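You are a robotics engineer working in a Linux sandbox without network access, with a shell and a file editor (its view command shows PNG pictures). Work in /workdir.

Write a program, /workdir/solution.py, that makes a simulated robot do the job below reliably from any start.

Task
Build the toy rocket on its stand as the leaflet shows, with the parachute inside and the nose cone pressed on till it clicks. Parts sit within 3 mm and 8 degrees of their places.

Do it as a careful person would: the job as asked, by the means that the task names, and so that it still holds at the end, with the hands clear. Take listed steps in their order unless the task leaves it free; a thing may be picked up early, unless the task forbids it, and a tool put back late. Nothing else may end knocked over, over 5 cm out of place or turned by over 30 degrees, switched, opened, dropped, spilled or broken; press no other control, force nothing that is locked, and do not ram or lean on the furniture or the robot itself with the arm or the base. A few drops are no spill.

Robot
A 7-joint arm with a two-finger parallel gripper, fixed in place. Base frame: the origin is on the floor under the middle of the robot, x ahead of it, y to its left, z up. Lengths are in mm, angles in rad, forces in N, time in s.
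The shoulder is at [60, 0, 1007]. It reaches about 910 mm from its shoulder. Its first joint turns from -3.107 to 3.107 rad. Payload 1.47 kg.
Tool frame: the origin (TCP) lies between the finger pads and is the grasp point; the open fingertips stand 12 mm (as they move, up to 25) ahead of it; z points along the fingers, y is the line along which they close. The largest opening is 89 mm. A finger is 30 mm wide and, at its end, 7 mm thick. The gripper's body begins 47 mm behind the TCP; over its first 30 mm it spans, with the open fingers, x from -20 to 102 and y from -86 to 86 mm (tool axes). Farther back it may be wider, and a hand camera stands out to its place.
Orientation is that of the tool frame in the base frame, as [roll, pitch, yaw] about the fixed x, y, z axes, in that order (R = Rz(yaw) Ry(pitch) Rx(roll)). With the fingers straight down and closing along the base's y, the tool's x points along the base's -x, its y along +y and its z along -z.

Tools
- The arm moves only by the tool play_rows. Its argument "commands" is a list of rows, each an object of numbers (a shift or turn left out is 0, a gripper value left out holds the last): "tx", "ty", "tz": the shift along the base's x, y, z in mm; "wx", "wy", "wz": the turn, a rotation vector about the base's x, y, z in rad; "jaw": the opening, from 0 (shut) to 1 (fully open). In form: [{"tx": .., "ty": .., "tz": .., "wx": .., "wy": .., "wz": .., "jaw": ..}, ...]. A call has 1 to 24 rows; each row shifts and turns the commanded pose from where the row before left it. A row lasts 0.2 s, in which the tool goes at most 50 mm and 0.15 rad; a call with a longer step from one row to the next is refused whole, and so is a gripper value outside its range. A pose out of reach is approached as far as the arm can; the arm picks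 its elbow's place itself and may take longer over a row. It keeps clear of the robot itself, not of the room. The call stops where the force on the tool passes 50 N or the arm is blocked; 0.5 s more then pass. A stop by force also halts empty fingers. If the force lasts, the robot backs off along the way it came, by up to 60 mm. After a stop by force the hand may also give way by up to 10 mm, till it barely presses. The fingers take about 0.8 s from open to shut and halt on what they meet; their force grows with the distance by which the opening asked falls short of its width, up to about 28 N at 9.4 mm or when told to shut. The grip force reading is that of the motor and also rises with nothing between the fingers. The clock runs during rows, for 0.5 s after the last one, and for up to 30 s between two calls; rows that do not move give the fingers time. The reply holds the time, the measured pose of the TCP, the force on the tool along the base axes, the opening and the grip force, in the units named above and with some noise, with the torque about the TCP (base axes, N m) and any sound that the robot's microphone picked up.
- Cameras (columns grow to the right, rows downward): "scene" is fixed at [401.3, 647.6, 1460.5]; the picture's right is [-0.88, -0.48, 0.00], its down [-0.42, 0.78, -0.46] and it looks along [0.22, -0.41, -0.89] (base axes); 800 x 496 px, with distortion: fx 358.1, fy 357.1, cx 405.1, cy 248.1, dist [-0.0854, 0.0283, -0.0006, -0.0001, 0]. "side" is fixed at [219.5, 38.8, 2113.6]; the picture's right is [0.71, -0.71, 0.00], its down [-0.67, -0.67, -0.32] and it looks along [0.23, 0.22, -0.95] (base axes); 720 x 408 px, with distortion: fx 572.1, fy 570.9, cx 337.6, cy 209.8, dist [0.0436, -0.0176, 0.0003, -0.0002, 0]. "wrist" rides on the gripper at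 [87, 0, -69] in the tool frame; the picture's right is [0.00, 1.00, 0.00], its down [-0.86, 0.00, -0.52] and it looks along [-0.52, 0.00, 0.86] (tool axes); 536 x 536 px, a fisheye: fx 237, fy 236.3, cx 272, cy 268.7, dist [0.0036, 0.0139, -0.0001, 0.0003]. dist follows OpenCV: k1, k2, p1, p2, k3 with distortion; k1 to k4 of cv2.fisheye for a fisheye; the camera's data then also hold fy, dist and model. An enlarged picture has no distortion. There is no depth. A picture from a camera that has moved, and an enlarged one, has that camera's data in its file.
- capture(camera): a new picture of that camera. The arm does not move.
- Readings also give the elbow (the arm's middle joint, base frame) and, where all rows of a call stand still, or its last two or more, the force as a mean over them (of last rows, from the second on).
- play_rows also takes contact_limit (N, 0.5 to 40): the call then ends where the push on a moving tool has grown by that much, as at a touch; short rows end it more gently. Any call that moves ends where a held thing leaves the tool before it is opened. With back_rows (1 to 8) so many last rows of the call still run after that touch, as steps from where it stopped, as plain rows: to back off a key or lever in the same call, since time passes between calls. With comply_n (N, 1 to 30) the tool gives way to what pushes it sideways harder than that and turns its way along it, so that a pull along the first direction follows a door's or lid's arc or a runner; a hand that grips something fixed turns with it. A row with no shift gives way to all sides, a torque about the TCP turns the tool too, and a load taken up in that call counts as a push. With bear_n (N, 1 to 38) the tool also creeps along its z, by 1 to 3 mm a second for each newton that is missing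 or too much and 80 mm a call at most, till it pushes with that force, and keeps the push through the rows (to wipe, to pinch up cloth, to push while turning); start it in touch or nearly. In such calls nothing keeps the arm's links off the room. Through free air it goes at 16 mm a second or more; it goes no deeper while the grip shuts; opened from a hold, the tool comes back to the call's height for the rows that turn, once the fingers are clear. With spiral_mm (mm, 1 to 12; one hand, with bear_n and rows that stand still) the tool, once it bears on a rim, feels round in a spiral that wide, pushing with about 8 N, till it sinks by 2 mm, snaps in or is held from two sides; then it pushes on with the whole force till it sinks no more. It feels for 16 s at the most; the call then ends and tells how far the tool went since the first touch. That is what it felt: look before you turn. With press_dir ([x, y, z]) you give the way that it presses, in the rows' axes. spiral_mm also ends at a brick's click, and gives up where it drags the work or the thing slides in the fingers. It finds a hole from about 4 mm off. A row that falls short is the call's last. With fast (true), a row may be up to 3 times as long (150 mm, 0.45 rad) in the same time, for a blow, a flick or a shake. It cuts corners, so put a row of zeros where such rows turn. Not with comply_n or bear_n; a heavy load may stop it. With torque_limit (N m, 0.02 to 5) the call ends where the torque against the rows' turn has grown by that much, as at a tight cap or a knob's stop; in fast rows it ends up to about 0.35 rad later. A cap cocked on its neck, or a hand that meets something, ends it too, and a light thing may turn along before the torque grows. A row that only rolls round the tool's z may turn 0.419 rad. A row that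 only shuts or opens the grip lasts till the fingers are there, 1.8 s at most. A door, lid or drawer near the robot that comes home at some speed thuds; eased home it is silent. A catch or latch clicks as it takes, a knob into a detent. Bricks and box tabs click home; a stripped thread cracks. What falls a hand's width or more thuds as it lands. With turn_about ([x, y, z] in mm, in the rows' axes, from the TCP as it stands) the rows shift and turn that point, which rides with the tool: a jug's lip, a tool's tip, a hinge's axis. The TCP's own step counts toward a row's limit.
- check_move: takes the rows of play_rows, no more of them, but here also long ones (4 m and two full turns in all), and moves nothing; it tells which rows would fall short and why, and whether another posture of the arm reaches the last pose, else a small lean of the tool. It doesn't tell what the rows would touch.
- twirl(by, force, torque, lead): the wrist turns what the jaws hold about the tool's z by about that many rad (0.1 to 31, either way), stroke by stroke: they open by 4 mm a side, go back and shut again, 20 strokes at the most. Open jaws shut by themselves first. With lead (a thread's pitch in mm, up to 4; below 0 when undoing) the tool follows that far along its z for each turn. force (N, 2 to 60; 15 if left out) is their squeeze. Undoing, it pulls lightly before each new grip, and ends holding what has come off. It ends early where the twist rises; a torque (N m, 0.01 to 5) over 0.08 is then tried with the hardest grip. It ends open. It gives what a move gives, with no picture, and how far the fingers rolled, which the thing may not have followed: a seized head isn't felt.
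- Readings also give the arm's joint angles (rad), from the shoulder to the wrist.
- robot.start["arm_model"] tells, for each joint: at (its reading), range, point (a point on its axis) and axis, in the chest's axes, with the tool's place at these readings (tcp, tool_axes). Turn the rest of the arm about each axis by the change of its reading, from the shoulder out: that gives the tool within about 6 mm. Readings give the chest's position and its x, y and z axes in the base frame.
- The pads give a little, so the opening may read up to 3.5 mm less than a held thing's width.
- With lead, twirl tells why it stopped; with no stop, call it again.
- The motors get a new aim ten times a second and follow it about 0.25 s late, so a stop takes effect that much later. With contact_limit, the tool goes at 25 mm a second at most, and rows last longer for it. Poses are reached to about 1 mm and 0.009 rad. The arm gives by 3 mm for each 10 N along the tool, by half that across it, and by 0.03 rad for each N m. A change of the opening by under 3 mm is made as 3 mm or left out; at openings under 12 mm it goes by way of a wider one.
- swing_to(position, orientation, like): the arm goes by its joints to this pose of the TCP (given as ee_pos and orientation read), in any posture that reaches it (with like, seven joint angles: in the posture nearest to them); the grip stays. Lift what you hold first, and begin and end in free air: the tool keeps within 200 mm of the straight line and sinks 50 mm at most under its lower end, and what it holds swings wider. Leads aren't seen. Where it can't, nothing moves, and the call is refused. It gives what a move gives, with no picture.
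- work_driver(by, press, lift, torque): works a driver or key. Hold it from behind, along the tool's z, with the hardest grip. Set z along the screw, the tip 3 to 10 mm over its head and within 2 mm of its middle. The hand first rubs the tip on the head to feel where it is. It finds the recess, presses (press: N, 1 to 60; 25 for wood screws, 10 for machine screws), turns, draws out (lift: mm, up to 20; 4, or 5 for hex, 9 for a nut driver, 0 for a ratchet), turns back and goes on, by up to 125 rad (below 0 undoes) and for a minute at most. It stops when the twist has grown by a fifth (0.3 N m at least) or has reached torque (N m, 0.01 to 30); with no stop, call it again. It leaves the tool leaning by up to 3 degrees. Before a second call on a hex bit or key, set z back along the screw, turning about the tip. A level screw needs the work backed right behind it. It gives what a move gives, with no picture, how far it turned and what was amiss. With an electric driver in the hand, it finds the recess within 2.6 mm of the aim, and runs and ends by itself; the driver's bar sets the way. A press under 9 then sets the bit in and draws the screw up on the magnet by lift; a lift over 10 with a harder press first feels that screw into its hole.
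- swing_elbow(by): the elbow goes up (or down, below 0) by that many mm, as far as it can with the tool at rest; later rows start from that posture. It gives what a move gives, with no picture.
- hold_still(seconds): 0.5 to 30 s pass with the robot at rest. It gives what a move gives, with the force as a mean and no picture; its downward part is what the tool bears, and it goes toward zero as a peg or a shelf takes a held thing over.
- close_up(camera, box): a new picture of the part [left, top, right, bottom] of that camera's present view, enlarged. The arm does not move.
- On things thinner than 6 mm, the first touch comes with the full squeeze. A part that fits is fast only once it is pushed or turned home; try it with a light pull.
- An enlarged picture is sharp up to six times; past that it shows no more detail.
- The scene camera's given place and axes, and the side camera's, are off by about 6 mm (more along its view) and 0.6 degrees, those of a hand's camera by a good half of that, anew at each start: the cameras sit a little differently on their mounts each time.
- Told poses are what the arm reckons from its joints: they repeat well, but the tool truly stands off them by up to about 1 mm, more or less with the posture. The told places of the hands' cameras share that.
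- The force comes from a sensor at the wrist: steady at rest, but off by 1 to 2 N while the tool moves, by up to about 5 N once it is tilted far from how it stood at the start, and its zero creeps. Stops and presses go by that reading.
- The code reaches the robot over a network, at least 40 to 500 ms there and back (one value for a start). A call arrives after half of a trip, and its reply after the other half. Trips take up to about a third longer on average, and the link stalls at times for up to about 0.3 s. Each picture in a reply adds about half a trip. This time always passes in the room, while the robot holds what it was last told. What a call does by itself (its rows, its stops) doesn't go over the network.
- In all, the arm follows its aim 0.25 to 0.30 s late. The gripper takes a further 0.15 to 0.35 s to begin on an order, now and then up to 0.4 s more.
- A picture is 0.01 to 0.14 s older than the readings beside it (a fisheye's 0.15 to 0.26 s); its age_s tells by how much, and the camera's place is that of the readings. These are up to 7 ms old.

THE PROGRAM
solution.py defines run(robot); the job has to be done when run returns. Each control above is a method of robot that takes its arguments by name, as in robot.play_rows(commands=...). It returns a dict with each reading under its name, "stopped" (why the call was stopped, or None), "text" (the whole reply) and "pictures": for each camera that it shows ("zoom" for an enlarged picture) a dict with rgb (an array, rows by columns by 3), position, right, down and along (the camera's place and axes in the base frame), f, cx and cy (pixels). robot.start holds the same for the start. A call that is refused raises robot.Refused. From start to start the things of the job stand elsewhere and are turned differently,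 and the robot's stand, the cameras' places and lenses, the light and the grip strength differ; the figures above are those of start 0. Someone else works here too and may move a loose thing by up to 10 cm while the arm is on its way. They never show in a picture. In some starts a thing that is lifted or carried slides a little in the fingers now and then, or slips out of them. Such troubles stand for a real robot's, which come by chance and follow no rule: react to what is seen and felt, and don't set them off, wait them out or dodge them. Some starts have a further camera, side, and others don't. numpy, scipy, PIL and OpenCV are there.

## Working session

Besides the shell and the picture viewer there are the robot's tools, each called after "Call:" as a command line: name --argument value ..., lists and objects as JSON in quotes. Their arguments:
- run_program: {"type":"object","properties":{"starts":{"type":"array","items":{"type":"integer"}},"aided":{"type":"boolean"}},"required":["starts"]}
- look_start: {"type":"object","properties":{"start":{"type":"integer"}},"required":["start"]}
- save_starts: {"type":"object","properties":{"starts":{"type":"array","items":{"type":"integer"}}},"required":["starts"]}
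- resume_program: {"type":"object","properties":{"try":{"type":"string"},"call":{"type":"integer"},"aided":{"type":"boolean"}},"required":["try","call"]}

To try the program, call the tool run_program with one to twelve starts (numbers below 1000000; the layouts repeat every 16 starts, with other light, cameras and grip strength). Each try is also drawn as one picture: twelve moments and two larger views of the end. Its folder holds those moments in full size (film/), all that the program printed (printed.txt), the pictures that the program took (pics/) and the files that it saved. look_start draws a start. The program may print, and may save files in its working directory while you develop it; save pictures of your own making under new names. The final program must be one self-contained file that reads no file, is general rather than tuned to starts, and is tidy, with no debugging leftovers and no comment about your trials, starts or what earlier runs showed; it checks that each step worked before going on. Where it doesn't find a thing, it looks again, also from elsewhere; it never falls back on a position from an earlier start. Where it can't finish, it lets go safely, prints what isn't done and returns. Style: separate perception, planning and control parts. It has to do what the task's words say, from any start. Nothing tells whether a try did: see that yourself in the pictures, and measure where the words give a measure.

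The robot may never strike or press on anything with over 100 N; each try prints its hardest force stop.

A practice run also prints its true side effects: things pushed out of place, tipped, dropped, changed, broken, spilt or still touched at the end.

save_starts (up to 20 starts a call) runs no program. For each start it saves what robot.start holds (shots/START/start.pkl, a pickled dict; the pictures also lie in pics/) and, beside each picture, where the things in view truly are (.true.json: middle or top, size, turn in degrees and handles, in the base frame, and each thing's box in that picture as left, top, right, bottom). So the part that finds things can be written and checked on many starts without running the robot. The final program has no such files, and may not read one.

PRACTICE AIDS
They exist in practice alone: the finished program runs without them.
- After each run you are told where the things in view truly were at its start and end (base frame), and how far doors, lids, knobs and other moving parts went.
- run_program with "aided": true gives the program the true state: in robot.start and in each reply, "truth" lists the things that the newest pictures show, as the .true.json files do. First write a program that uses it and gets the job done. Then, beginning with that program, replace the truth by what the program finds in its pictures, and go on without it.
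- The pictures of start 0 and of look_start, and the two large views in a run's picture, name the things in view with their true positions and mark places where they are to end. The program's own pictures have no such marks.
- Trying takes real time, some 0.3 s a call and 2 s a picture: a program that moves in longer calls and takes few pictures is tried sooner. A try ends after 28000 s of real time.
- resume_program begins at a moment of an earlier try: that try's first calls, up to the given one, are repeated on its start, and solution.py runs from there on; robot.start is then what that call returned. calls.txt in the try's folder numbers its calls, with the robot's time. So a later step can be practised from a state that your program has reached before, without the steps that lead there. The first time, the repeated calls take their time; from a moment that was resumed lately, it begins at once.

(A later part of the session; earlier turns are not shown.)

```bash
cd /workdir; cat dev/src/20_parts.py | sed -n 1,264p
```

```text
# ======================================================================================
# The kit and the hand, measured in mm
# ======================================================================================

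TABLE = 740.0                       # height of the table's top
QUARTER = math.pi / 2


class Solid:
    """A box, or the cylinder along z that just fits into it, for collision tests."""

    def __init__(self, x, y, z, turned=False, pose=None):
        self.spans = np.array([x, y, z], float)
        self.turned = turned
        self.pose = pose or Pose()
        self.skins = {}

    @staticmethod
    def cylinder(radius, low, high):
        return Solid((-radius, radius), (-radius, radius), (low, high), turned=True)

    def at(self, pose):
        other = copy.copy(self)
        other.pose = pose @ self.pose
        return other

    def distance(self, points):
        half = (self.spans[:, 1] - self.spans[:, 0]) / 2
        q = np.abs((points - self.pose.p) @ self.pose.R - self.spans.mean(1))
        if self.turned:
            q, half = np.stack([np.hypot(q[..., 0], q[..., 1]), q[..., 2]], -1), half[1:]
        q = q - half
        return np.linalg.norm(np.maximum(q, 0), axis=-1) + np.minimum(q.max(-1), 0)

    def skin(self, step):
        """Points on the surface, about `step` apart."""
        if step not in self.skins:
            ticks = [np.linspace(a, b, max(2, math.ceil((b - a) / step) + 1)) for a, b in self.spans]
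            if self.turned:
                size = self.spans[0, 1]
                around = np.linspace(0, 2 * math.pi, max(12, math.ceil(2 * math.pi * size / step)), endpoint=False)
                points = [size * heading(a) + UP * z for a in around for z in ticks[2]]
                points += [UP * z for z in self.spans[2]]
            else:
                grid = np.stack(np.meshgrid(*ticks), -1).reshape(-1, 3)
                points = grid[((grid == self.spans[:, 0]) | (grid == self.spans[:, 1])).any(1)]
            self.skins[step] = np.array(points)
        return self.pose(self.skins[step])


class Part:
    """A kind of thing: its looks, its bulk, and the ways in which it can rest on the table."""

    def __init__(self, name, shape, solids, colour, period=0.0, lying=()):
        """`lying` gives, for each way to lie, the direction that points up and the centre's height."""
        self.name, self.shape, self.solids, self.colour = name, shape, solids, colour
        self.period = period        # the turn about its z that leaves it as it was; 0 if round
        self.skin = np.vstack([solid.skin(9.0) for solid in solids])
        self.centre = (self.skin.min(0) + self.skin.max(0)) / 2
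        self.height = self.skin[:, 2].max()
        self.corners = np.unique(shape.faces.reshape(-1, 3), axis=0)
        self.rests = [Pose(None, -self.centre * [1, 1, 0])]
        self.rests += [Pose(align(up, UP), UP * height - align(up, UP) @ self.centre) for up, height in lying]

    def distance(self, points):
        return np.min([solid.distance(points) for solid in self.solids], axis=0)

    def levelled(self, pose):
        """The pose, set squarely on the table if it is nearly so."""
        up, centre = pose.R[2], pose(self.centre)
        for rest in self.rests:
            spin = 0 if self.period > QUARTER else bearing(up) - bearing(rest.R[2])
            level, sink = turn(UP * spin) @ rest.R[2], centre[2] - TABLE - rest(self.centre)[2]
            if angle_between(up, level) < 0.1 and abs(sink) < 4:
                return pose.turned(align(pose.R @ level, UP), centre).shifted(-UP * sink)
        return pose


def make_stand():
    def square(half, z):
        return [(half, half, z), (-half, half, z), (-half, -half, z), (half, -half, z)]
    foot, neck, tip = square(4, 26), square(4, 51.7), square(2.33, 56)
    shape = Shape().ring(60, 12, 100).ring(58, 14, 100).ring(60, 3.7, 60).ring(17, 25.2, 50).ring(16.4, 26, 50)
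    for corners in (foot, neck, tip):
        shape.chain(corners, 0.7, closed=True)
    for corners in zip(foot, neck, tip):
        shape.chain(corners)
    shape.prism(foot, neck).prism(neck, tip)
    shape.turned_solid([(0, 0), (60, 0), (60, 12), (58, 14), (17, 14), (17, 25.2), (16.4, 26), (0, 26)])
    solids = [Solid.cylinder(60, 0, 14), Solid.cylinder(17, 14, 26), Solid.cylinder(5, 26, 56)]
    return Part('stand', shape, solids, 'dark', QUARTER)


def make_tail():
    shape, rim, gap = Shape(), 20.93, math.asin(1.75 / 21)
    mouth = [(rim, -1.75), (16.92, -1.75), (16.92, -4.25), (12.05, -4.25),
             (12.05, 4.25), (16.92, 4.25), (16.92, 1.75), (rim, 1.75)]
    for k in range(4):
        slot = Pose.upright(0, 0, 0, k * QUARTER)
        shape.chain(slot([(x, y, 56) for x, y in mouth]), 0.8)
        shape.chain(slot([(rim, -1.75, 56), (rim, -1.75, 4), (rim, 1.75, 4), (rim, 1.75, 56)]), 2.0)
        shape.ring(21, 56, 18, k * QUARTER + gap, QUARTER - 2 * gap)
    shape.ring(21, 0.5, 60).ring(11.5, 71, 36).ring(10, 73, 48)
    shape.flank([(21, 0), (21, 56)], 2.0).flank([(11.5, 56), (11.5, 71)])
    shape.turned_solid([(0, 0), (20.9, 0), (20.9, 56), (11.4, 56), (11.4, 71), (9.9, 73), (0, 73)], 24)
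    solids = [Solid.cylinder(21, 0, 56), Solid.cylinder(11.5, 56, 73)]
    return Part('tail section', shape, solids, 'dark', QUARTER, [((1, 0, 0), 21)])


def make_fin():
    """The origin is under the free face of the bar that runs in the slot; x points to the fin's tip."""
    bar, half, plate, top = 4.12, 3.82, 1.46, 51.2
    outline = [(bar, top), (10.45, top), (47.5, 19.65), (47.5, 0), (bar, 0)]
    shape = Shape(0.05)
    for s in (-1, 1):
        shape.chain([(x, s * plate, z) for x, z in outline])
        shape.chain([(bar, s * plate, top), (bar, s * half, top), (0, s * half, top), (0, s * half, 2.6),
                     (1.2, s * 2.8, 0)])
        shape.line((bar, s * half, top), (bar, s * half, 2.6))
    for x, y, z in ((0, half, top), (1.2, 2.8, 0), (47.5, plate, 19.65), (47.5, plate, 0), (bar, half, top)):
        shape.line((x, -y, z), (x, y, z), 0.25)
    shape.prism(*[[(x, y, z) for x, z in outline] for y in (0.03 - plate, plate - 0.03)])
    shape.box((0.03, bar - 0.03), (0.03 - half, half - 0.03), (2.6, top))
    solids = [Solid((0, 11), (-4, 4), (0, top)), Solid((11, 30), (-2, 2), (0, 44)), Solid((30, 47.5), (-2, 2), (0, 29))]
    return Part('fin', shape, solids, 'red', 2 * math.pi, [((-0.054, side, 0), 2.75) for side in (-1, 1)])


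def make_tube():
    shape = Shape().ring(21, 0.5, 60).ring(21, 18.3, 60).ring(21, 83.5, 60).ring(21, 94.6, 80)
    shape.ring(17.8, 94.4, 80).ring(17.8, 83.4, 50).flank([(21, 0.5), (21, 94.6)], 2.0)
    shape.turned_solid([(0, 0), (20.9, 0), (20.9, 94.6), (17.9, 94.4), (17.9, 18), (0, 18)], 24)
    return Part('body tube', shape, [Solid.cylinder(21, 0, 95)], 'white', 0, [((1, 0, 0), 21)])


def make_parachute():
    shape = Shape(0.5).ring(15.3, 2, 40).ring(14.8, 61.8, 60).ring(16, 28.5, 40).ring(15.7, 33.5, 40)
    shape.flank([(15.55, 2), (15.55, 60)], 2.0)
    shape.turned_solid([(0, 2), (15.2, 2), (15.2, 60), (14.5, 61.8), (0, 61.8)])
    return Part('parachute', shape, [Solid.cylinder(16, 0, 62)], 'orange', 0, [((1, 0, 0), 16)])


def make_nose():
    plug = [(16, 0), (17.5, 1.9), (17.5, 12)]
    ogive = [(21, 12), (21, 28), (19.6, 41), (16.2, 53.3), (10.4, 65.3), (2.7, 74)]
    shape = Shape(0.1).ring(16, 0, 60).ring(21, 12, 72).ring(2.7, 74, 12).flank(plug, 1.0).flank(ogive, 1.0)
    shape.turned_solid([(0, 0)] + [(r - 0.1, z) for r, z in plug + ogive] + [(0, 74)])
    solids = [Solid.cylinder(17.5, 0, 12), Solid.cylinder(21, 12, 42), Solid.cylinder(17, 42, 60),
              Solid.cylinder(9, 60, 74)]
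    return Part('nose cone', shape, solids, 'red', 0, [((1, 0, -0.15), 19.3)])


FIN_PLACES = [Pose(None, (x - 21.75, y, 12)) for x in (-42, 42) for y in (-32, 32)]


def make_holder():
    shape = Shape().chain([(-85, -60, 12), (85, -60, 12), (85, 60, 12), (-85, 60, 12)], 3.0, closed=True)
    solids = [Solid((-85, 85), (-60, 60), (0, 12))]
    for place in FIN_PLACES:
        x, y, _ = place.p
        solids.append(Solid((x + 12, x + 40), (y - 9, y + 9), (12, 24)))
        for side in (-1, 1):
            shape.box((x + 12, x + 40), (y + side * 1.8, y + side * 9), (12, 24))
    return Part('fin holder', shape, solids, 'wood', math.pi)


def make_leaflet():
    """The origin is the middle of the board's foot; x points from the reader to the back."""
    lean = Pose(turn([0, 0.42, 0]))
    corners = lean([(0, -210, 310), (0, -210, 0), (0, 210, 0), (0, 210, 310)])
    solids = [Solid((0, 12), (-210, 210), (0, 312), pose=lean), Solid((0, 195), (-210, 210), (0, 10)),
              Solid((40, 150), (-210, 210), (10, 90))]
    return Part('leaflet', Shape().chain(corners, 6.0), solids, 'white', math.pi)


STAND, TAIL, FIN, TUBE = make_stand(), make_tail(), make_fin(), make_tube()
PARACHUTE, NOSE, HOLDER, LEAFLET = make_parachute(), make_nose(), make_holder(), make_leaflet()

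FULL_OPENING = 88.8
CAMERA_MOUNT = Pose(Rotation.from_euler('zy', [QUARTER, -0.5438]).as_matrix(), (86.7, 0, -70))


def finger_setback(width):
    """The fingers swing on links, so their tips draw back as they open."""
    return 55 - math.sqrt(55 ** 2 - (width / 2 - 9.16) ** 2)


def fingertip(width):
    return 23.2 - finger_setback(width)


def hand_shape(width):
    """The fingers' outline and the faces of the hand that block the camera's view (tool frame)."""
    shape, back = Shape(), finger_setback(width)
    for side in (-1, 1):
        finger = Pose(np.diag([1, side, 1]), (0, side * width / 2, -back))
        for a, b in (((16.25, 2.2, 21.16), (16.25, 6.6, 21.16)), ((16.25, 6.88, 18), (16.25, 6.88, 7)),
                     ((8.26, 13.83, 10), (8.26, 13.83, -12)), ((8.26, 9, 12.15), (8.26, 13.3, 12.15)),
                     ((12, -0.06, 22.35), (-12, -0.06, 22.35)), ((-14.2, -0.06, 20), (-14.2, -0.06, -10))):
            shape.line(finger(a), finger(b), 0.6)
        for x, y, z in (((-14.1, 14.1), (0.05, 1.6), (-13, 22.2)), ((-16.1, 16.1), (1.6, 6.8), (-15, 21.1)),
                        ((-8.2, 8.2), (6.8, 13.7), (-15, 12)), ((-16, 16), (1.6, 26), (-50, -15))):
            shape.box(x, side * (width / 2 + np.array(y)), np.array(z) - back)
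    return shape.box((-20, 22), (-52, 52), (-90, -46))


def hand_solids(width):
    """The fingers, and the rest of the hand with the wrist (tool frame)."""
    tip, half = fingertip(width), width / 2
    fingers, rest = [], []
    for side in (-1, 1):
        def span(a, b):
            return sorted((side * a, side * b))
        fingers.append(Solid((-16.3, 16.3), span(half, half + 7), (tip - 38, tip)))
        fingers.append(Solid((-9, 9), span(half + 7, half + 14), (tip - 38, tip - 10)))
        rest.append(Solid((-17, 17), span(half + 2, half + 22), (tip - 54, tip - 38)))
        rest.append(Solid((-17, 17), span(min(half + 2, 20), half + 38), (-80, tip - 54)))
    rest += [Solid((-20, 22), (-52, 52), (-80, -47)), Solid((-38, 38), (-52, 52), (-150, -80)),
             Solid((-14, 14), (-14, 14), (-16, 14), pose=CAMERA_MOUNT), Solid((38, 80), (-6, 6), (-125, -80)),
             Solid((-62, -38), (-20, 20), (-135, -78)), Solid.cylinder(46, -290, -150)]
    return fingers, rest


class Thing:
    """A part at a pose. `slack` is by how much that pose may be off."""

    def __init__(self, part, pose=None, slack=8.0):
        self.part, self.pose, self.slack = part, pose, slack
        self.home = False                   # whether it is known to sit fully in its place on the rocket
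        self.base = self.place = None       # what it sits on, and its seated pose in that thing's frame
        self.trail = None                   # where it was last known to be, while its pose is unknown
        self.misses = []                    # the grips on it that have failed

    @property
    def root(self):
        return self.base.root if self.base else self

    @property
    def centre(self):
        return self.pose(self.part.centre)

    @property
    def levelled(self):
        """Its pose, given that what carries it rests on the table."""
        root = self.root
        return root.part.levelled(root.pose) @ root.pose.inv() @ self.pose

    @property
    def floor(self):
        """The height of what it rests on."""
        return max(TABLE, self.pose(self.part.corners)[:, 2].min())

    @property
    def upright(self):
        return self.pose.axis[2] > 0.9

    @property
    def solids(self):
        return [solid.at(self.pose) for solid in self.part.solids]

    @property
    def faces(self):
        return self.pose(self.part.shape.faces)
```

```bash
cd /workdir; cat dev/src/30_camera.py
```

```text
# ======================================================================================
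# Perception: pictures and edge fitting
# ======================================================================================

class Picture:
    """A picture with its lens and its pose (columns: right, down, along) in some frame."""

    def __init__(self, data, pose=None):
        self.data = data
        self.rgb = np.asarray(data['rgb'])
        if pose is None:
            axes = np.array([data['right'], data['down'], data['along']], float).T
            pose = Pose(Rotation.from_matrix(axes).as_matrix(), data['position'])
        self.pose = pose
        self.focal = np.array([data['f'], data.get('fy', data['f'])], float)
        self.centre = np.array([data['cx'], data['cy']], float)
        self.fisheye = data['dist'] if data.get('model') == 'fisheye' else None
        self.cache = {}

    def seen_in(self, frame):
        """The same picture, with its pose given in another frame."""
        other = Picture(self.data, frame.inv() @ self.pose)
        other.cache = self.cache
        return other

    def project(self, points):
        q = (np.asarray(points, float) - self.pose.p) @ self.pose.R
        xy, depth = q[..., :2], q[..., 2:]
        if self.fisheye is None:
            flat, valid = xy / np.maximum(depth, 1e-3), depth > 1.0
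        else:
            r = np.maximum(np.linalg.norm(xy, axis=-1, keepdims=True), 1e-9)
            t = np.arctan2(r, depth)
            flat, valid = xy / r * t * (1 + sum(k * t ** (2 * i + 2) for i, k in enumerate(self.fisheye))), t < 1.1
        return np.where(valid, flat * self.focal + self.centre, -1e4)

    def scale(self, point):
        """Pixels to the millimetre at a point."""
        return self.focal[0] / np.linalg.norm(point - self.pose.p)

    def shows(self, pixels, margin=2):
        size = np.array(self.rgb.shape[1::-1])
        return ((pixels >= margin) & (pixels <= size - 1 - margin)).all(-1)

    def tones(self):
        """The picture with its dark tones stretched, so that edges in shadow count too."""
        if 'tones' not in self.cache:
            smooth = cv2.GaussianBlur(self.rgb.astype(np.float32), (0, 0), 0.9)
            self.cache['tones'] = 8 * (smooth + 8) ** 0.62
        return self.cache['tones']

    def colours(self):
        if 'colours' not in self.cache:
            self.cache['colours'] = colour_maps(self.rgb)
        return self.cache['colours']

    def edge_maps(self, blur):
        """Edge strength (0 to 1) for eight directions of the normal, spread by `blur` pixels."""
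        if blur not in self.cache:
            gx, gy = (cv2.Sobel(self.tones(), cv2.CV_32F, *d, scale=1 / 8) for d in ((1, 0), (0, 1)))
            xx, xy, yy = (gx * gx).sum(2), (gx * gy).sum(2), (gy * gy).sum(2)
            disc = cv2.getStructuringElement(cv2.MORPH_ELLIPSE, (2 * blur + 1,) * 2)
            maps = []
            for a in np.arange(8) * math.pi / 8:
                c, s = math.cos(a), math.sin(a)
                across = np.sqrt(np.maximum(c * c * xx + 2 * c * s * xy + s * s * yy, 0))
                along = np.sqrt(np.maximum(s * s * xx - 2 * c * s * xy + c * c * yy, 0))
                strength = np.maximum(across - 1.3 * along - 0.8, 0)
                strength = cv2.dilate(strength / (strength + 3.0), disc)
                maps.append(cv2.GaussianBlur(strength, (0, 0), 0.6 * blur + 0.3))
            self.cache[blur] = np.array(maps, np.float32)
        return self.cache[blur]


class Sighting:
    """A shape to be found in a picture, with the faces of other things that may hide it."""

    def __init__(self, shape, picture, screens=()):
        self.shape, self.picture = shape, picture
        self.screens = np.concatenate([np.zeros((0, 3, 3)), *screens])

    def edges(self, pose):
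        """The edge points in view (part's frame), their pixels and their normals in the picture."""
        eye = pose.inv()(self.picture.pose.p)
        points, tangents = self.shape.outline(eye)
        pixels = self.picture.project(pose(points))
        keep = self.picture.shows(pixels, 5) & (np.abs((unit(points - eye) * tangents).sum(1)) < 0.985)
        keep[keep] = ~hidden(eye, points[keep], self.shape.faces)
        keep[keep] = ~hidden(self.picture.pose.p, pose(points[keep]), self.screens)
        along = unit(self.picture.project(pose(points[keep] + 0.1 * tangents[keep])) - pixels[keep])
        return points[keep], pixels[keep], np.c_[-along[:, 1], along[:, 0]]

    def cover(self, pose, colour, strict=False):
        """By how many pixels more of the shape's face in view has the colour named than lacks it.

        A face seen at a glancing angle mirrors what is around it; unless `strict`, its lack of colour counts less.
        """
        picture, faces = self.picture, pose(self.shape.faces)
        blends = np.array([c for c in itertools.product(range(1, 8), repeat=3) if sum(c) == 9]) / 9
        rays = faces.mean(1) - picture.pose.p
        normals = np.cross(faces[:, 1] - faces[:, 0], faces[:, 2] - faces[:, 0])
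        areas = np.abs((normals * unit(rays)).sum(1)) / (rays ** 2).sum(1) * picture.focal[0] ** 2 / 2 / len(blends)
        weights = np.clip(2 * (unit(normals) * unit(rays)).sum(1) ** 2, strict, 1)
        points = (blends @ faces).reshape(-1, 3)
        pixels = picture.project(points)
        keep = picture.shows(pixels) & ~hidden(picture.pose.p, points, np.concatenate([faces, self.screens]))
        face, (u, v) = np.flatnonzero(keep) // len(blends), pixels[keep].round().astype(int).T
        has = picture.colours()[colour][v, u]
        return float((has - (1 - has) * weights[face]) @ areas[face])

    def measure(self, pixels, normals, reach):
        """For each edge point: the offset (pixels) to the likeliest edge nearby, and its weight."""
        steps = np.arange(-math.ceil(reach) - 1, math.ceil(reach) + 1.01, 0.5)
        along = np.c_[normals[:, 1], -normals[:, 0]]
        profile = 0
        for side in (-2, 0, 2):
            grid = (pixels + side * along)[:, None] + steps[None, :, None] * normals[:, None]
            profile = profile + cv2.remap(self.picture.tones(), grid.astype(np.float32), None,
                                          cv2.INTER_LINEAR, borderMode=cv2.BORDER_REPLICATE) / 3
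        slope = np.linalg.norm(profile[:, 2:] - profile[:, :-2], axis=2)
        before, here, after, steps = slope[:, :-2], slope[:, 1:-1], slope[:, 2:], steps[2:-2]
        worth = np.maximum(here - 1.2, 0)
        worth = worth / (worth + 4.0) * ((here >= before) & (here > after))
        best = np.argmax(worth * np.exp(-(steps / reach) ** 2), axis=1)
        rows = np.arange(len(best))
        b, h, a = before[rows, best], here[rows, best], after[rows, best]
        fine = np.clip(0.25 * (b - a) / np.minimum(b - 2 * h + a, -1e-6), -0.25, 0.25)
        return steps[best] + fine, worth[rows, best]


def edge_scores(sightings, pose, shifts, blur):
    """How well the shape's edges lie on the pictures' edges, for each of many shifts of its pose."""
    total, count = np.zeros(len(shifts)), 0
    for sighting in sightings:
        points, _, normals = sighting.edges(pose)
        thin = slice(None, None, max(1, len(points) // 160))
        points, normals = points[thin], normals[thin]
        pixels = sighting.picture.project(pose(points) + shifts[:, None])
        maps = sighting.picture.edge_maps(blur)
        direction = np.round(np.arctan2(normals[:, 1], normals[:, 0]) / (math.pi / 8)).astype(int) % 8
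        u, v = np.clip(np.round(pixels), 0, [maps.shape[2] - 1, maps.shape[1] - 1]).astype(int).transpose(2, 0, 1)
        total += (maps[direction, v, u] * sighting.picture.shows(pixels)).sum(1)
        count += len(points)
    return total / max(count, 20)


def best_matches(sightings, poses, reach, directions):
    """The poses, each shifted by up to `reach` mm along the directions to fit best; the best first."""
    step = max(6 / sightings[0].picture.scale(poses[0].p), reach / 14)
    ticks = np.arange(-round(reach / step), round(reach / step) + 1) * step
    shifts = np.stack(np.meshgrid(*[ticks] * len(directions)), -1).reshape(-1, len(directions)) @ np.array(directions)
    scores = np.array([edge_scores(sightings, pose, shifts, 3) for pose in poses])
    return [poses[k].shifted(shifts[np.argmax(scores[k])]) for k in np.argsort(-scores.max(1))]


def fit_pose(sightings, likely, pivot, spread, reaches=(9, 6, 4, 3, 2.5, 2, 2), start=None):
    """Moves a pose, from `start` or else from `likely`, till the shape's edges lie on the pictures' edges.

    `spread` says how far it is apt to be from `likely`: along the axes of the frame `pivot` (mm), and
    about them (rad). Returns the pose and the share of the edge points that lie on an edge.
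    """
    stiffness = np.diag(1 / np.asarray(spread, float) ** 2)
    pose, local, share = start or likely, pivot.inv() @ likely, 0.0
    shift = pivot.inv() @ pose @ local.inv()
    moved = np.r_[shift.p, turn_vector(shift.R)]
    blur = sightings[0].shape.roughness * sightings[0].picture.scale(likely.p)
    for reach in np.add(reaches, blur):
        rows, offsets, weights = [], [], []
        for sighting in sightings:
            points, pixels, normals = sighting.edges(pose)
            if len(points) < 3:
                continue
            offset, weight = sighting.measure(pixels, normals, reach)
            placed = pose(points)
            slope = np.stack([((sighting.picture.project(placed + 0.05 * e) - pixels) * normals).sum(1) / 0.05
                              for e in np.eye(3)], 1)
            rows.append(np.c_[slope @ pivot.R, np.cross(placed - pivot(moved[:3]), slope) @ pivot.R])
            offsets.append(offset)
            weights.append(weight)
        if sum(map(len, rows)) < 15:
            return pose, 0.0
        rows, offsets, weights = np.vstack(rows), np.concatenate(offsets), np.concatenate(weights)
        step = np.zeros(6)
        for scale in (reach, reach / 2, reach / 3, reach / 3):
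            w = 0.2 / (1 + blur ** 2 / 4) * weights / (1 + ((offsets - rows @ step) / scale) ** 2) ** 2
            step = np.linalg.solve(rows.T @ (rows * w[:, None]) + stiffness,
                                   rows.T @ (w * offsets) - stiffness @ moved)
        moved = np.r_[moved[:3] + step[:3], turn_vector(turn(step[3:]) @ turn(moved[3:]))]
        pose = pivot @ Pose(turn(moved[3:]), moved[:3]) @ local
        share = float(np.mean((np.abs(offsets - rows @ step) < 1.3 + blur) & (weights > 0.1)))
    return pose, share


def fit_mount(pictures, width):
    """The hand camera's true pose in the tool frame, from enlarged pictures of the two fingers."""
    sightings = [Sighting(hand_shape(width), Picture(picture.data, CAMERA_MOUNT)) for picture in pictures]
    guesses = [Pose(None, CAMERA_MOUNT.axis * depth) for depth in range(-9, 10, 3)]
    guesses = best_matches(sightings, guesses, 11, CAMERA_MOUNT.R.T[:2])[:3]
    fits = [fit_pose(sightings, guess, CAMERA_MOUNT, [4, 4, 4, 0.007, 0.007, 0.007], (16, 12, 9, 6, 4, 3, 2.5, 2, 2))
            for guess in guesses]
    hand, share = max(fits, key=second)
    return hand.inv() @ CAMERA_MOUNT, share
```

```bash
cd /workdir; cat dev/src/60_plan.py
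```

```text
class Obstacles:
    """The table and some things on it."""

    def __init__(self, things):
        self.solids = [(solid, thing.slack) for thing in things for solid in thing.solids]
        self.centres = np.array([s.pose(s.spans.mean(1)) for s, _ in self.solids]).reshape(-1, 3)
        self.sizes = np.array([np.linalg.norm(np.ptp(s.spans, axis=1)) / 2 + slack for s, slack in self.solids])

    def gap(self, points, enough=30.0):
        """The least distance from the points to anything, up to `enough`."""
        gap = min(enough, points[:, 2].min() - TABLE - 1.0)
        nearest = np.clip(self.centres, points.min(0), points.max(0))
        for k in np.flatnonzero(np.linalg.norm(nearest - self.centres, axis=1) < self.sizes + gap):
            solid, slack = self.solids[k]
            gap = min(gap, solid.distance(points).min() - slack)
        return gap


class Hand:
    """The hand's bulk at one opening, with what it carries (tool frame)."""

    def __init__(self, width, load=None):
        fingers, rest = hand_solids(width)
        self.fingers = np.vstack([solid.skin(6) for solid in fingers] + ([] if load is None else [load]))
        self.rest = np.vstack([solid.skin(16) for solid in rest])

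    def gap(self, pose, obstacles):
        return min(obstacles.gap(pose(self.fingers)), obstacles.gap(pose(self.rest), 34) - 4)

    def height(self, pose):
        return min(pose(self.fingers)[:, 2].min(), pose(self.rest)[:, 2].min()) - TABLE


class Fitting:
    """How a part is gripped, and how it goes on its base."""

    def __init__(self, thickness, floors, places, depth, least, crown, offsets=(0,), span=0.0):
        self.thickness = thickness      # its width between the fingers
        self.floors = floors            # heights on the part that the fingers may come down to
        self.offsets = offsets          # distances of the grip from the part's z
        self.places = places            # its seated poses in the base's frame
        self.depth = depth              # how far it slides from the first touch to its seat
        self.least = least              # how far it has to be in before it may be let go
        self.crown = np.array(crown)    # where the fingertips push it home
        self.span = span                # and how far open they are for that


def all_round(z, count=24, x=0.0):
    return [spun(Pose(None, UP * z), k * 2 * math.pi / count) @ Pose(None, (x, 0, 0)) for k in range(count)]


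FITTINGS = {STAND: Fitting(8, [29], [], 0, 0, (0, 0, 56)),
            TAIL: Fitting(42, [26], all_round(26, 4), 30, 20, (0, 0, 73.6)),
            FIN: Fitting(2.9, [18], all_round(4, 4, 12.4), 52, 14, (22.5, 0, 45.6), offsets=(27.5, 34)),
            TUBE: Fitting(42, [60], all_round(56), 17, 12, (0, 0, 95.8), span=28),
            PARACHUTE: Fitting(31.5, [44], all_round(18), 77, 30, (0, 0, 79)),
            NOSE: Fitting(42, [14, 9], all_round(83), 12, 5, (0, 0, 75))}
LIFTS = {FIN: 30, STAND: 8}
HEADROOM = 110.0                                # the hand crosses the table this high, over any loose part
WIDE_SPARE, NARROW_SPARE = 22.0, 9.5            # how much wider than a part the fingers come, and in tight places
RELEASE_SPARE = 10.0                            # how much wider they leave it
STANDING, LYING, ANYHOW = 'standing', 'lying', 'anyhow'     # the manners in which a part is set down

# A cost, two opposite points on a fin's edges, and leans of the tool. The first lets the fin be stood up.
LEANS = (0, -0.2, 0.2, -0.4, 0.4, -0.6, 0.6, -0.8, 0.8)
FIN_PINCHES = [(0.0, (0, 0, 17), (47.5, 0, 17), (-1.01, 1.01)),
               (0.0, (3, 0, 0), (3, 0, 51.2), LEANS), (0.4, (7, 0, 0), (7, 0, 51.2), LEANS),
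               (0.6, (0, 0, 6), (47.5, 0, 6), LEANS), (0.5, (0, 0, 15), (47.5, 0, 15), LEANS),
               (1.2, (0.6, 0, 1.3), (29.4, 0, 35.1), LEANS)]
FIN_NIPS = [(43, 6), (43, 16), (34, 24), (25, 32), (16, 40), (30, 4), (16, 4)]      # spots on the rim of its plate


def lean_of(pose):
    return angle_between(pose.axis, -UP)


def raised(pose, height):
    return pose.shifted(UP * height)


def backed(pose, distance):
    return pose.shifted(-pose.axis * distance)


class Grip:
    """A way to hold a part: the tool's pose in the part's frame before the fingers shut, and after."""

    def __init__(self, width, spare, before, shut, style, by_edges=False):
        self.width, self.opening, self.open, self.shut = width, width + spare, before, shut
        self.style = style              # grips of one style differ only by a turn that the part does not show
        self.by_edges = by_edges

    def resembles(self, other):
        return np.linalg.norm(self.open.p - other.open.p) < 8 and np.linalg.norm(self.open.R - other.open.R) < 0.25


def grips(thing):
    """All the ways to hold a thing by its sides as it stands or lies, with their costs."""
    part, fitting = thing.part, FITTINGS[thing.part]
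    if part is FIN or part is STAND:
        spins = np.arange(0, 6.28, math.pi if part is FIN else QUARTER)
    elif abs(thing.pose.axis[2]) > 0.9:
        spins = np.arange(24) * math.pi / 12
    else:
        spins = bearing(thing.pose.R[2]) + np.array([0, math.pi])
    pitches = np.radians(np.arange(-42, 43, 6) if thing.upright else np.arange(-180, 180, 6))
    overlaps = [13] if thing.upright else [13, 8]
    rolls = [0, -0.035, 0.035, -0.06, 0.06] if thing.base else [0]      # a fin has that much play in its holder
    for offset, floor, overlap, spin, pitch, roll in itertools.product(
            fitting.offsets, fitting.floors, overlaps, spins, pitches, rolls):
        height = floor + overlap * abs(math.cos(pitch)) + 16.3 * abs(math.sin(pitch))
        anchor = Pose(turn(UP * spin) @ turn([0, pitch, 0]) @ DOWNWARD, (offset, 0, height))
        shut = backed(anchor, fingertip(fitting.thickness) - overlap)
        before = shut.turned(turn([roll, 0, 0]), np.array([offset, 0, 6.0]))
        cost = 1.5 * pitch ** 2 + 0.05 * (13 - overlap) + 0.03 * (offset - fitting.offsets[0]) + 25 * abs(roll)
        cost += 2.5 * (part is FIN and not spin)        # the camera is to see the fin's bar
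        if lean_of(thing.pose @ before) < 0.9:
            style = offset, floor, overlap, pitch, part.period and spin
            yield cost, Grip(fitting.thickness, WIDE_SPARE, before, shut, style)
            yield cost + 1, Grip(fitting.thickness, NARROW_SPARE, before, shut, style)


def nips(fin):
    """The ways to take a fin by just a bit of its plate, clear of the bar, with their costs."""
    width = FITTINGS[FIN].thickness
    bar, tip = np.array([(x, 0, z) for x in (0, 5.5) for z in range(0, 53, 4)]), fingertip(width)
    pitches = np.radians(range(0, 360, 15))
    for (x, z), spin, pitch, aside in itertools.product(FIN_NIPS, (0, math.pi), pitches, (0, -9, 9)):
        tool = Pose(turn(UP * spin) @ turn([0, pitch, 0]) @ DOWNWARD, (x, 0, z)) @ Pose(None, (aside, 0, 4 - tip))
        across, _, along = tool.inv()(bar).T
        if lean_of(fin.pose @ tool) < 0.9 and not ((np.abs(across) < 16.3) & (along < tip)).any():
            yield 2 + 0.03 * abs(aside), Grip(width, NARROW_SPARE, tool, tool, (x, z, spin, pitch, aside))


def pinches(fin):
    """The ways to take a lying fin by two of its edges with the very fingertips, with their costs."""
    face = np.array([0, math.copysign(1, fin.pose.R[2, 1]), 0])
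    for (cost, a, b, leans), hand, depth in itertools.product(FIN_PINCHES, (-1, 1), (4, 1.5, -0.6, -2.5)):
        a, b = np.array(a), np.array(b)
        width, across = np.linalg.norm(b - a), hand * unit(b - a)
        for lean in leans:
            axes = np.c_[np.cross(face, across), across, -face] @ turn([0, lean, 0])
            lowest = np.array([-16.3 * np.sign(lean), 0, fingertip(width)])
            for contact in ([-12.5 * np.sign(lean)] if lean else [0, -6, 6, -11.5, 11.5]):
                contact = np.array([contact, 0, fingertip(width) - 2])
                tool = Pose(axes, (a + b) / 2 - axes @ contact)
                tool = tool.shifted(-face * (tool(lowest) @ face + depth))
                if lean_of(fin.pose @ tool) < 1.1:
                    yield (cost + 0.25 * (4 - depth) + 1.5 * (depth < -1) + 0.03 * abs(contact[0]),
                           Grip(width, NARROW_SPARE, tool, tool, (*a, hand, lean, contact[0]), True))


class Planner:
    """Chooses grips, places and routes that are in reach and touch nothing."""

    def __init__(self, kinematics):
        self.kinematics = kinematics

    def arm_gap(self, joints, obstacles):
        _, points, axes = self.kinematics.forward(joints)
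        spine = [points[5] - back * axes[4] for back in range(0, 330, 55)] + [(points[5] + points[6]) / 2]
        return obstacles.gap(np.array(spine), 85) - 55

    def strain(self, poses, hand, obstacles):
        """How awkward the worst of these tool poses is; infinite if one is out of reach or collides."""
        worst = 0.0
        for pose in poses:
            gap = hand.gap(pose, obstacles)
            joints = self.kinematics.posture(pose) if gap > 0.3 else None
            if joints is None or self.arm_gap(joints, obstacles) < 5:
                return math.inf
            worst = max(worst, 2 / (gap + 2) + self.kinematics.awkwardness(joints))
        return worst

    @staticmethod
    def shortfall(part, grip, base):
        """How far above its seat the part has to be let go, because the hand meets the base."""
        fitting = FITTINGS[part]
        hand, alone = Hand(fitting.thickness), Obstacles([Thing(base.part, Pose(None, UP * 1000), 0.0)])
        seated = raised(fitting.places[0] @ grip, 1000)
        for height in np.arange(0, fitting.depth - fitting.least + 0.1, 1.0):
            if hand.gap(raised(seated, height), alone) > 1.4:
                return height
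        return None

    @staticmethod
    def hover(tool, place, base):
        """Where the tool waits over a seat, a little aside, so that the camera sees both part and base."""
        aside = unit((tool(CAMERA_MOUNT.p) - tool.p) * [1, 1, 0])
        return raised(tool, base.part.height - place.p[2] + 16).shifted(-18 * aside)

    def blinds(self, part, grip, base):
        """Whether the camera would see too little of the base's top while the part waits over it."""
        fitting, top = FITTINGS[part], base.part.skin[base.part.skin[:, 2] > base.part.height - 20]
        tool = self.hover(fitting.places[0] @ grip, fitting.places[0], base)
        faces = np.concatenate([hand_shape(fitting.thickness).faces, grip.inv()(part.shape.faces)])
        sunken = tool(CAMERA_MOUNT.p)[2] < base.part.height + 30
        return sunken or hidden(CAMERA_MOUNT.p, tool.inv()(top), faces).mean() > 0.75

    def placing(self, part, grip, base, places, things):
        """The best of the places for a part held with this grip: (cost, place, shortfall), or None."""
        fitting, short = FITTINGS[part], self.shortfall(part, grip, base)
        if short is None or part is not NOSE and lean_of(grip) > 0.65 or self.blinds(part, grip, base):
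            return None
        obstacles = Obstacles([thing for thing in things
                               if thing.root is not base.root or thing.base is None and thing is not base])
        hand, best = Hand(fitting.thickness + RELEASE_SPARE), None
        options = []
        for place in places:
            stance = stance_of(base.pose @ place @ grip)
            options.append((0.15 * abs(stance[5]) + 0.5 * abs(stance[3]) + max(stance[4], 0), place))
        for cost, place in sorted(options, key=first):
            if best and cost >= best[0]:
                break
            tool = base.pose @ place @ grip
            last = raised(tool, short)
            cost += self.strain([last, raised(self.hover(tool, place, base), 25), backed(last, 45)], hand, obstacles)
            if cost < (best[0] if best else math.inf):
                best = cost, place
        return best and (best[0] + (0.8 + 0.01 * short) * (short > 0), best[1], short)

    @staticmethod
    def resting(part, grip, manner):
        """The pose in which a part held with this grip comes down on the table, over the origin."""
        if manner is ANYHOW:        # a fin is tilted, so that it falls flat
            rest = Pose(turn([0.4 * (part is FIN), 0, 0]) @ DOWNWARD @ grip.R.T)
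            return rest.shifted(UP * (TABLE - rest(part.corners)[:, 2].min()) - rest(part.centre) * [1, 1, 0])
        spins = [0] if manner is STANDING or part is FIN else np.arange(36) * math.pi / 18
        rests = part.rests[:1] if manner is STANDING else part.rests[1:]
        poses = [spun(rest, spin) for rest in rests for spin in spins]
        return raised(min(poses, key=lambda pose: lean_of(pose @ grip)), TABLE)

    def parking(self, part, grip, width, manner, sites, things):
        """The best pose on the table for a part held with this grip: (cost, pose), or None.

        If it is to lie, its top points toward the robot, from where it is easily stood up.
        """
        rest, hand, obstacles = self.resting(part, grip, manner), Hand(width + RELEASE_SPARE), Obstacles(things)
        sink = max(0, -hand.height(rest @ grip))       # the fingertips may meet the table a little before the part
        if lean_of(rest @ grip) > 0.95 or sink > {STANDING: 3, LYING: 10, ANYHOW: 30}[manner]:
            return None
        for rank, site in enumerate(sites):
            yaws = azimuth(site) + (math.pi - bearing(rest.axis) + np.array([0, -0.3, 0.3]) if manner is LYING else
                                    np.arange(12) * math.pi / 6)
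            options = []
            for yaw in yaws:
                pose = Pose.upright(*site[:2], 0, yaw) @ rest
                tool = pose @ grip
                cost = self.strain([raised(tool, sink + 4), raised(tool, 40), backed(tool, 45)], hand, obstacles)
                if manner is LYING and cost < math.inf:
                    later = Pose.upright(*site[:2], TABLE + 20, bearing(-pose.axis)) @ Pose(turn([0, -1, 0]) @ DOWNWARD)
                    cost += self.strain([backed(later, 15), backed(later, 75)], hand, obstacles)
                options.append((cost + 0.15 * abs(stance_of(tool)[5]) + 0.2 * rank, pose))
            best = min(options, key=first)
            if best[0] < math.inf:
                return best
        return None

    def picking(self, thing, things, choices, plan_placing):
        """The best of some grips on a thing, or None. `plan_placing(grip)` begins with the cost of putting it down."""
        obstacles = Obstacles([other for other in things if other is not thing])
        itself = Obstacles([Thing(thing.part, thing.pose, 0.0)])
        aside = self.sidestep(thing, things)
        options, hands, placings, best, bound = [], {}, {}, (math.inf, None), math.inf
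        for cost, grip in choices:
            tool = thing.pose @ grip.open
            cost += 3 * lean_of(tool) ** 2 + 0.1 * abs(stance_of(tool)[5]) + 2 * sum(map(grip.resembles, thing.misses))
            options.append((cost, grip))
        for cost, grip in sorted(options, key=first):
            tool = thing.pose @ grip.open
            if cost >= bound:
                break
            hand = hands[grip.opening] = hands.get(grip.opening) or Hand(grip.opening)
            if itself.gap(tool(hand.rest)) < 5:
                continue
            cost += self.strain([tool, self.approach(thing, grip), *self.lift(thing, tool, aside)], hand, obstacles)
            if cost < best[0]:
                if grip.style not in placings:
                    placings[grip.style] = (plan_placing(grip) or [math.inf])[0]
                if cost + placings[grip.style] < best[0]:
                    best, bound = (cost + placings[grip.style], grip), cost + min(placings[grip.style], 1.0)
        return best[1]

    @staticmethod
    def approach(thing, grip):
        """The tool's pose just before the fingers come level with the thing."""
        nearest = grip.open.inv()(thing.part.skin)[:, 2].min()
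        return backed(thing.pose @ grip.open, fingertip(grip.width) - nearest + (20 if grip.by_edges else 10))

    @staticmethod
    def sidestep(thing, things):
        """The level shift, mostly none, that takes a fallen thing out from under the rocket's fins."""
        skin = thing.pose(thing.part.skin)
        obstacles = Obstacles([other for other in things if other.root.part is STAND and other is not thing])

        def merit(shift):
            path = [shift / 2 + 6 * UP] + [shift + height * UP for height in range(6, 50, 6)]
            return min(obstacles.gap(skin + step, 0) for step in path) - 0.04 * np.linalg.norm(shift)
        return max([0 * UP] + [length * heading(k * math.pi / 6) for length in (25, 50) for k in range(12)], key=merit)

    @staticmethod
    def lift(thing, tool, aside):
        """The tool's poses as it takes a thing off its support; a fin leaves its holder along the pads."""
        rise = LIFTS.get(thing.part, 20) * (UP - (UP @ tool.R[:, 1]) * tool.R[:, 1])
        return [tool.shifted(step) for step in [5 * UP, 5 * UP + aside] * bool(aside.any()) + [aside + rise]]

    def pushing(self, thing, things):
        """The tool's pose, in the seated thing's frame, with the fingertips on its crown; or None."""
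        fitting, seat = FITTINGS[thing.part], thing.base.pose @ thing.place
        hand = Hand(fitting.span)
        obstacles = Obstacles([Thing(other.part, other.pose, 0.0 if other.base else other.slack)
                               for other in things if other is not thing])
        crown, best = seat(fitting.crown), (math.inf, None)
        for lean in (0, 0.15, 0.3):
            for spin in np.arange(24) * math.pi / 12:
                sideways = heading(azimuth(crown) + QUARTER)
                tool = Pose(turn(-lean * sideways) @ turn(UP * (seat.yaw + spin)) @ DOWNWARD, crown)
                tool = backed(tool, fingertip(fitting.span))
                cost = 5 * lean + 0.15 * abs(stance_of(tool)[5])
                if cost < best[0]:
                    cost += self.strain([tool, raised(tool, thing.pose.p[2] - seat.p[2] + 25)], hand, obstacles)
                    best = min(best, (cost, seat.inv() @ tool), key=first)
        return best[1]

    @staticmethod
    def escapes(thing, others, table):
        """The level shifts by which a thing can slide to where there is more room, the best first."""
        skin, floor = thing.pose(thing.part.skin) + UP * 4, thing.floor
        obstacles, bulk = Obstacles(others), np.vstack([other.pose(other.part.skin) for other in others])
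        bulk = bulk[bulk[:, 2] > floor + 4]
        easy = thing.pose.R[:, 1 if thing.part is FIN else 2]      # this way a fin topples, and a tube won't roll
        options, before = [], min(0, obstacles.gap(skin))
        for way in map(heading, np.arange(24) * math.pi / 12):
            squeeze, shifts = 0.0, []
            for length in range(10, 121, 10):
                end, squeeze = thing.centre + length * way, max(squeeze, before - obstacles.gap(skin + length * way))
                if squeeze > 5:
                    break
                room = (np.hypot(*(bulk - end)[:, :2].T) - 0.55 * np.minimum(bulk[:, 2] - floor, 130)).min()
                cost = max(0, 55 - room) + 0.25 * length + 10 * squeeze - 30 * abs(way @ easy)
                cost += max(0, abs(radius(end) - 520) - 160) + 3 * max(0, 60 - table.depth(end))
                shifts += [(cost, length * way)] * (length >= 30)
            options += shifts[:1] + sorted(shifts[1:], key=first)[:1]
        return [shift for _, shift in sorted(options, key=first)]

    def nudging(self, thing, things, table):
        """How to push a thing that offers no grip with the shut fingers: (the tool's pose, its shift), or None."""
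        others = [other for other in things if other is not thing]
        hand, obstacles, itself = Hand(0), Obstacles(others), Obstacles([Thing(thing.part, thing.pose, 0.0)])
        level = thing.floor + np.clip(0.3 * np.ptp(thing.pose(thing.part.corners)[:, 2]), 2.5, 10)
        leans = [0 * UP] + [lean * heading(k * QUARTER) for lean in (0.35, 0.7, 1.0) for k in range(4)]
        for shift in self.escapes(thing, others, table):
            way, stroke, options = unit(shift), shift + 4 * unit(shift), []
            for lean, quarters, aside in itertools.product(leans, range(4), (0, -1, 1)):
                axes = turn(UP * bearing(way)) @ turn(lean) @ turn(UP * quarters * QUARTER) @ DOWNWARD
                tips = hand.fingers @ axes.T
                tool = Pose(axes, np.r_[thing.centre[:2], level] - tips[tips[:, 2] < tips[:, 2].min() + 0.5].mean(0))
                tool = tool.shifted(np.cross(UP, way) * aside * (11 if quarters % 2 else 4))
                starts = (tool.shifted(-gap * way) for gap in range(15, 100, 5))
                start = next((pose for pose in starts if itself.gap(raised(pose, 4)(hand.fingers), 10) > 4), None)
                if start and min(itself.gap(backed(start, 20)(hand.fingers)), itself.gap(start(hand.rest)) - 6) > 4:
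                    path = [start.shifted(share * stroke) for share in (1, 0.67, 0.33, 0)] + [backed(start, 70)]
                    cost = np.linalg.norm(lean) + 0.5 * abs(aside) + 0.5 * (quarters % 2 == 0)
                    options.append((cost + self.strain(path, hand, obstacles), start, stroke))
            best = min(options, key=first, default=[math.inf])
            if best[0] < math.inf:
                return best[1:]
        return None

    @staticmethod
    def sites(near, things, table, run=0):
        """Free spots where the hand can work all round, with `run` mm of free way toward the robot; the best first."""
        points = plane_grid((-600, -700), (800, 700), 15).reshape(-1, 3)
        reach = np.hypot(*(points - SHOULDER)[:, :2].T)
        points = points[(reach > 420 + run / 4) & (reach < 620) & (table.depth(points) > 80)]
        inward = unit((SHOULDER - points) * [1, 1, 0])
        lanes = [points + inward * back + UP * 5 for back in range(0, run + 1, 40)]
        room = np.min([thing.part.distance(thing.pose.inv()(lane)) - 45 * (thing.part is LEAFLET)
                       for thing in things for lane in lanes], axis=0)
        cost = np.linalg.norm(points - near, axis=1) + 5 * np.maximum(0, 115 - room) + 30 * np.maximum(0, 75 - room)
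        cost[room < (50 if run else 75)] = math.inf
        sites = []
        while np.isfinite(cost).any() and len(sites) < 6:
            sites.append(points[np.argmin(cost)])
            cost[np.linalg.norm(points - sites[-1], axis=1) < 60] = math.inf
        return sites

    def lookout(self, point, hand, obstacles):
        """A tool pose from which the camera looks down on a point."""
        for height, back in itertools.product((150, 200, 260, 320), (95, 150, 30, 250)):
            distance = np.clip(radius(point) - back, 290, 620)
            pose = pose_of([*(SHOULDER + distance * heading(azimuth(point)))[:2], TABLE + height, 0, -0.3, 0])
            if hand.gap(pose, obstacles) > 25 and self.kinematics.posture(pose) is not None:
                return pose
        raise Trouble('there is no place to look from')

    def waypoint(self, stance, height, inward):
        """A stance lifted to a height and drawn in, at least as far as the arm's reach asks."""
        point = np.r_[stance[:2], max(stance[2], height)]
        for pull in np.arange(inward, 250, 20):
            distance = max(radius(point) - pull, min(radius(point), 400))
            lifted = np.r_[(SHOULDER + distance * heading(azimuth(point)))[:2], point[2], stance[3:]]
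            if self.kinematics.posture(pose_of(lifted)) is not None:
                break
        return lifted

    def route(self, joints, start, goal, hand, obstacles, headroom, by_joints, margin):
        """A way from the stance `start` to the tool pose `goal`: up, across and down; None if there is none.

        It is a list of stances, each with the posture to swing into, or with None for a straight move.
        Swinging across keeps the elbow up, which straight moves let wander to the side.
        """
        end = stance_of(goal)
        ends = [(pose.p, hand.gap(pose, obstacles), hand.height(pose)) for pose in (pose_of(start), goal)]

        def clear(pose, q, least):
            need = min([margin] + [gap - 1 + 0.01 * margin * np.linalg.norm(pose.p - p) for p, gap, _ in ends])
            floor = min([headroom] + [low - 3 + 1.5 * max(0, math.hypot(*(pose.p - p)[:2]) - 30) for p, _, low in ends])
            return (hand.gap(pose, obstacles) >= max(need, least) and hand.height(pose) >= floor
                    and self.arm_gap(q, obstacles) >= 0)

        def follow(stances, swung):
            legs, q = [], joints
            for k, (a, b) in enumerate(zip(stances, stances[1:])):
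                if k == swung:
                    posture = self.kinematics.posture(pose_of(b))
                    if posture is None or not all(clear(self.kinematics.forward(step)[0], step, margin + 10)
                                                  for step in np.linspace(q, posture, 30)):
                        return None
                    q = posture
                    legs.append((b, posture))
                elif np.abs(a - b).max() > 1e-6:
                    for pose in blend(a, b, 22):
                        q, miss = self.kinematics.solve(pose, q, 6)
                        if miss > 3 or not clear(pose, q, -math.inf):
                            return None
                    legs.append((b, None))
            return legs

        def ways():
            short = np.linalg.norm((end - start)[:2]) < 130 and np.linalg.norm((end - start)[3:]) < 1.2
            if short or not by_joints:
                yield [start, end], None
            for swung, inward in itertools.product((1, None) if by_joints else (None,), (0, 120)):
                for height in np.arange(min(start[2], end[2]), TABLE + 420, 25):
                    yield [start, self.waypoint(start, height, inward), self.waypoint(end, height, inward), end], swung

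        return next((legs for legs in itertools.starmap(follow, ways()) if legs is not None), None)
```

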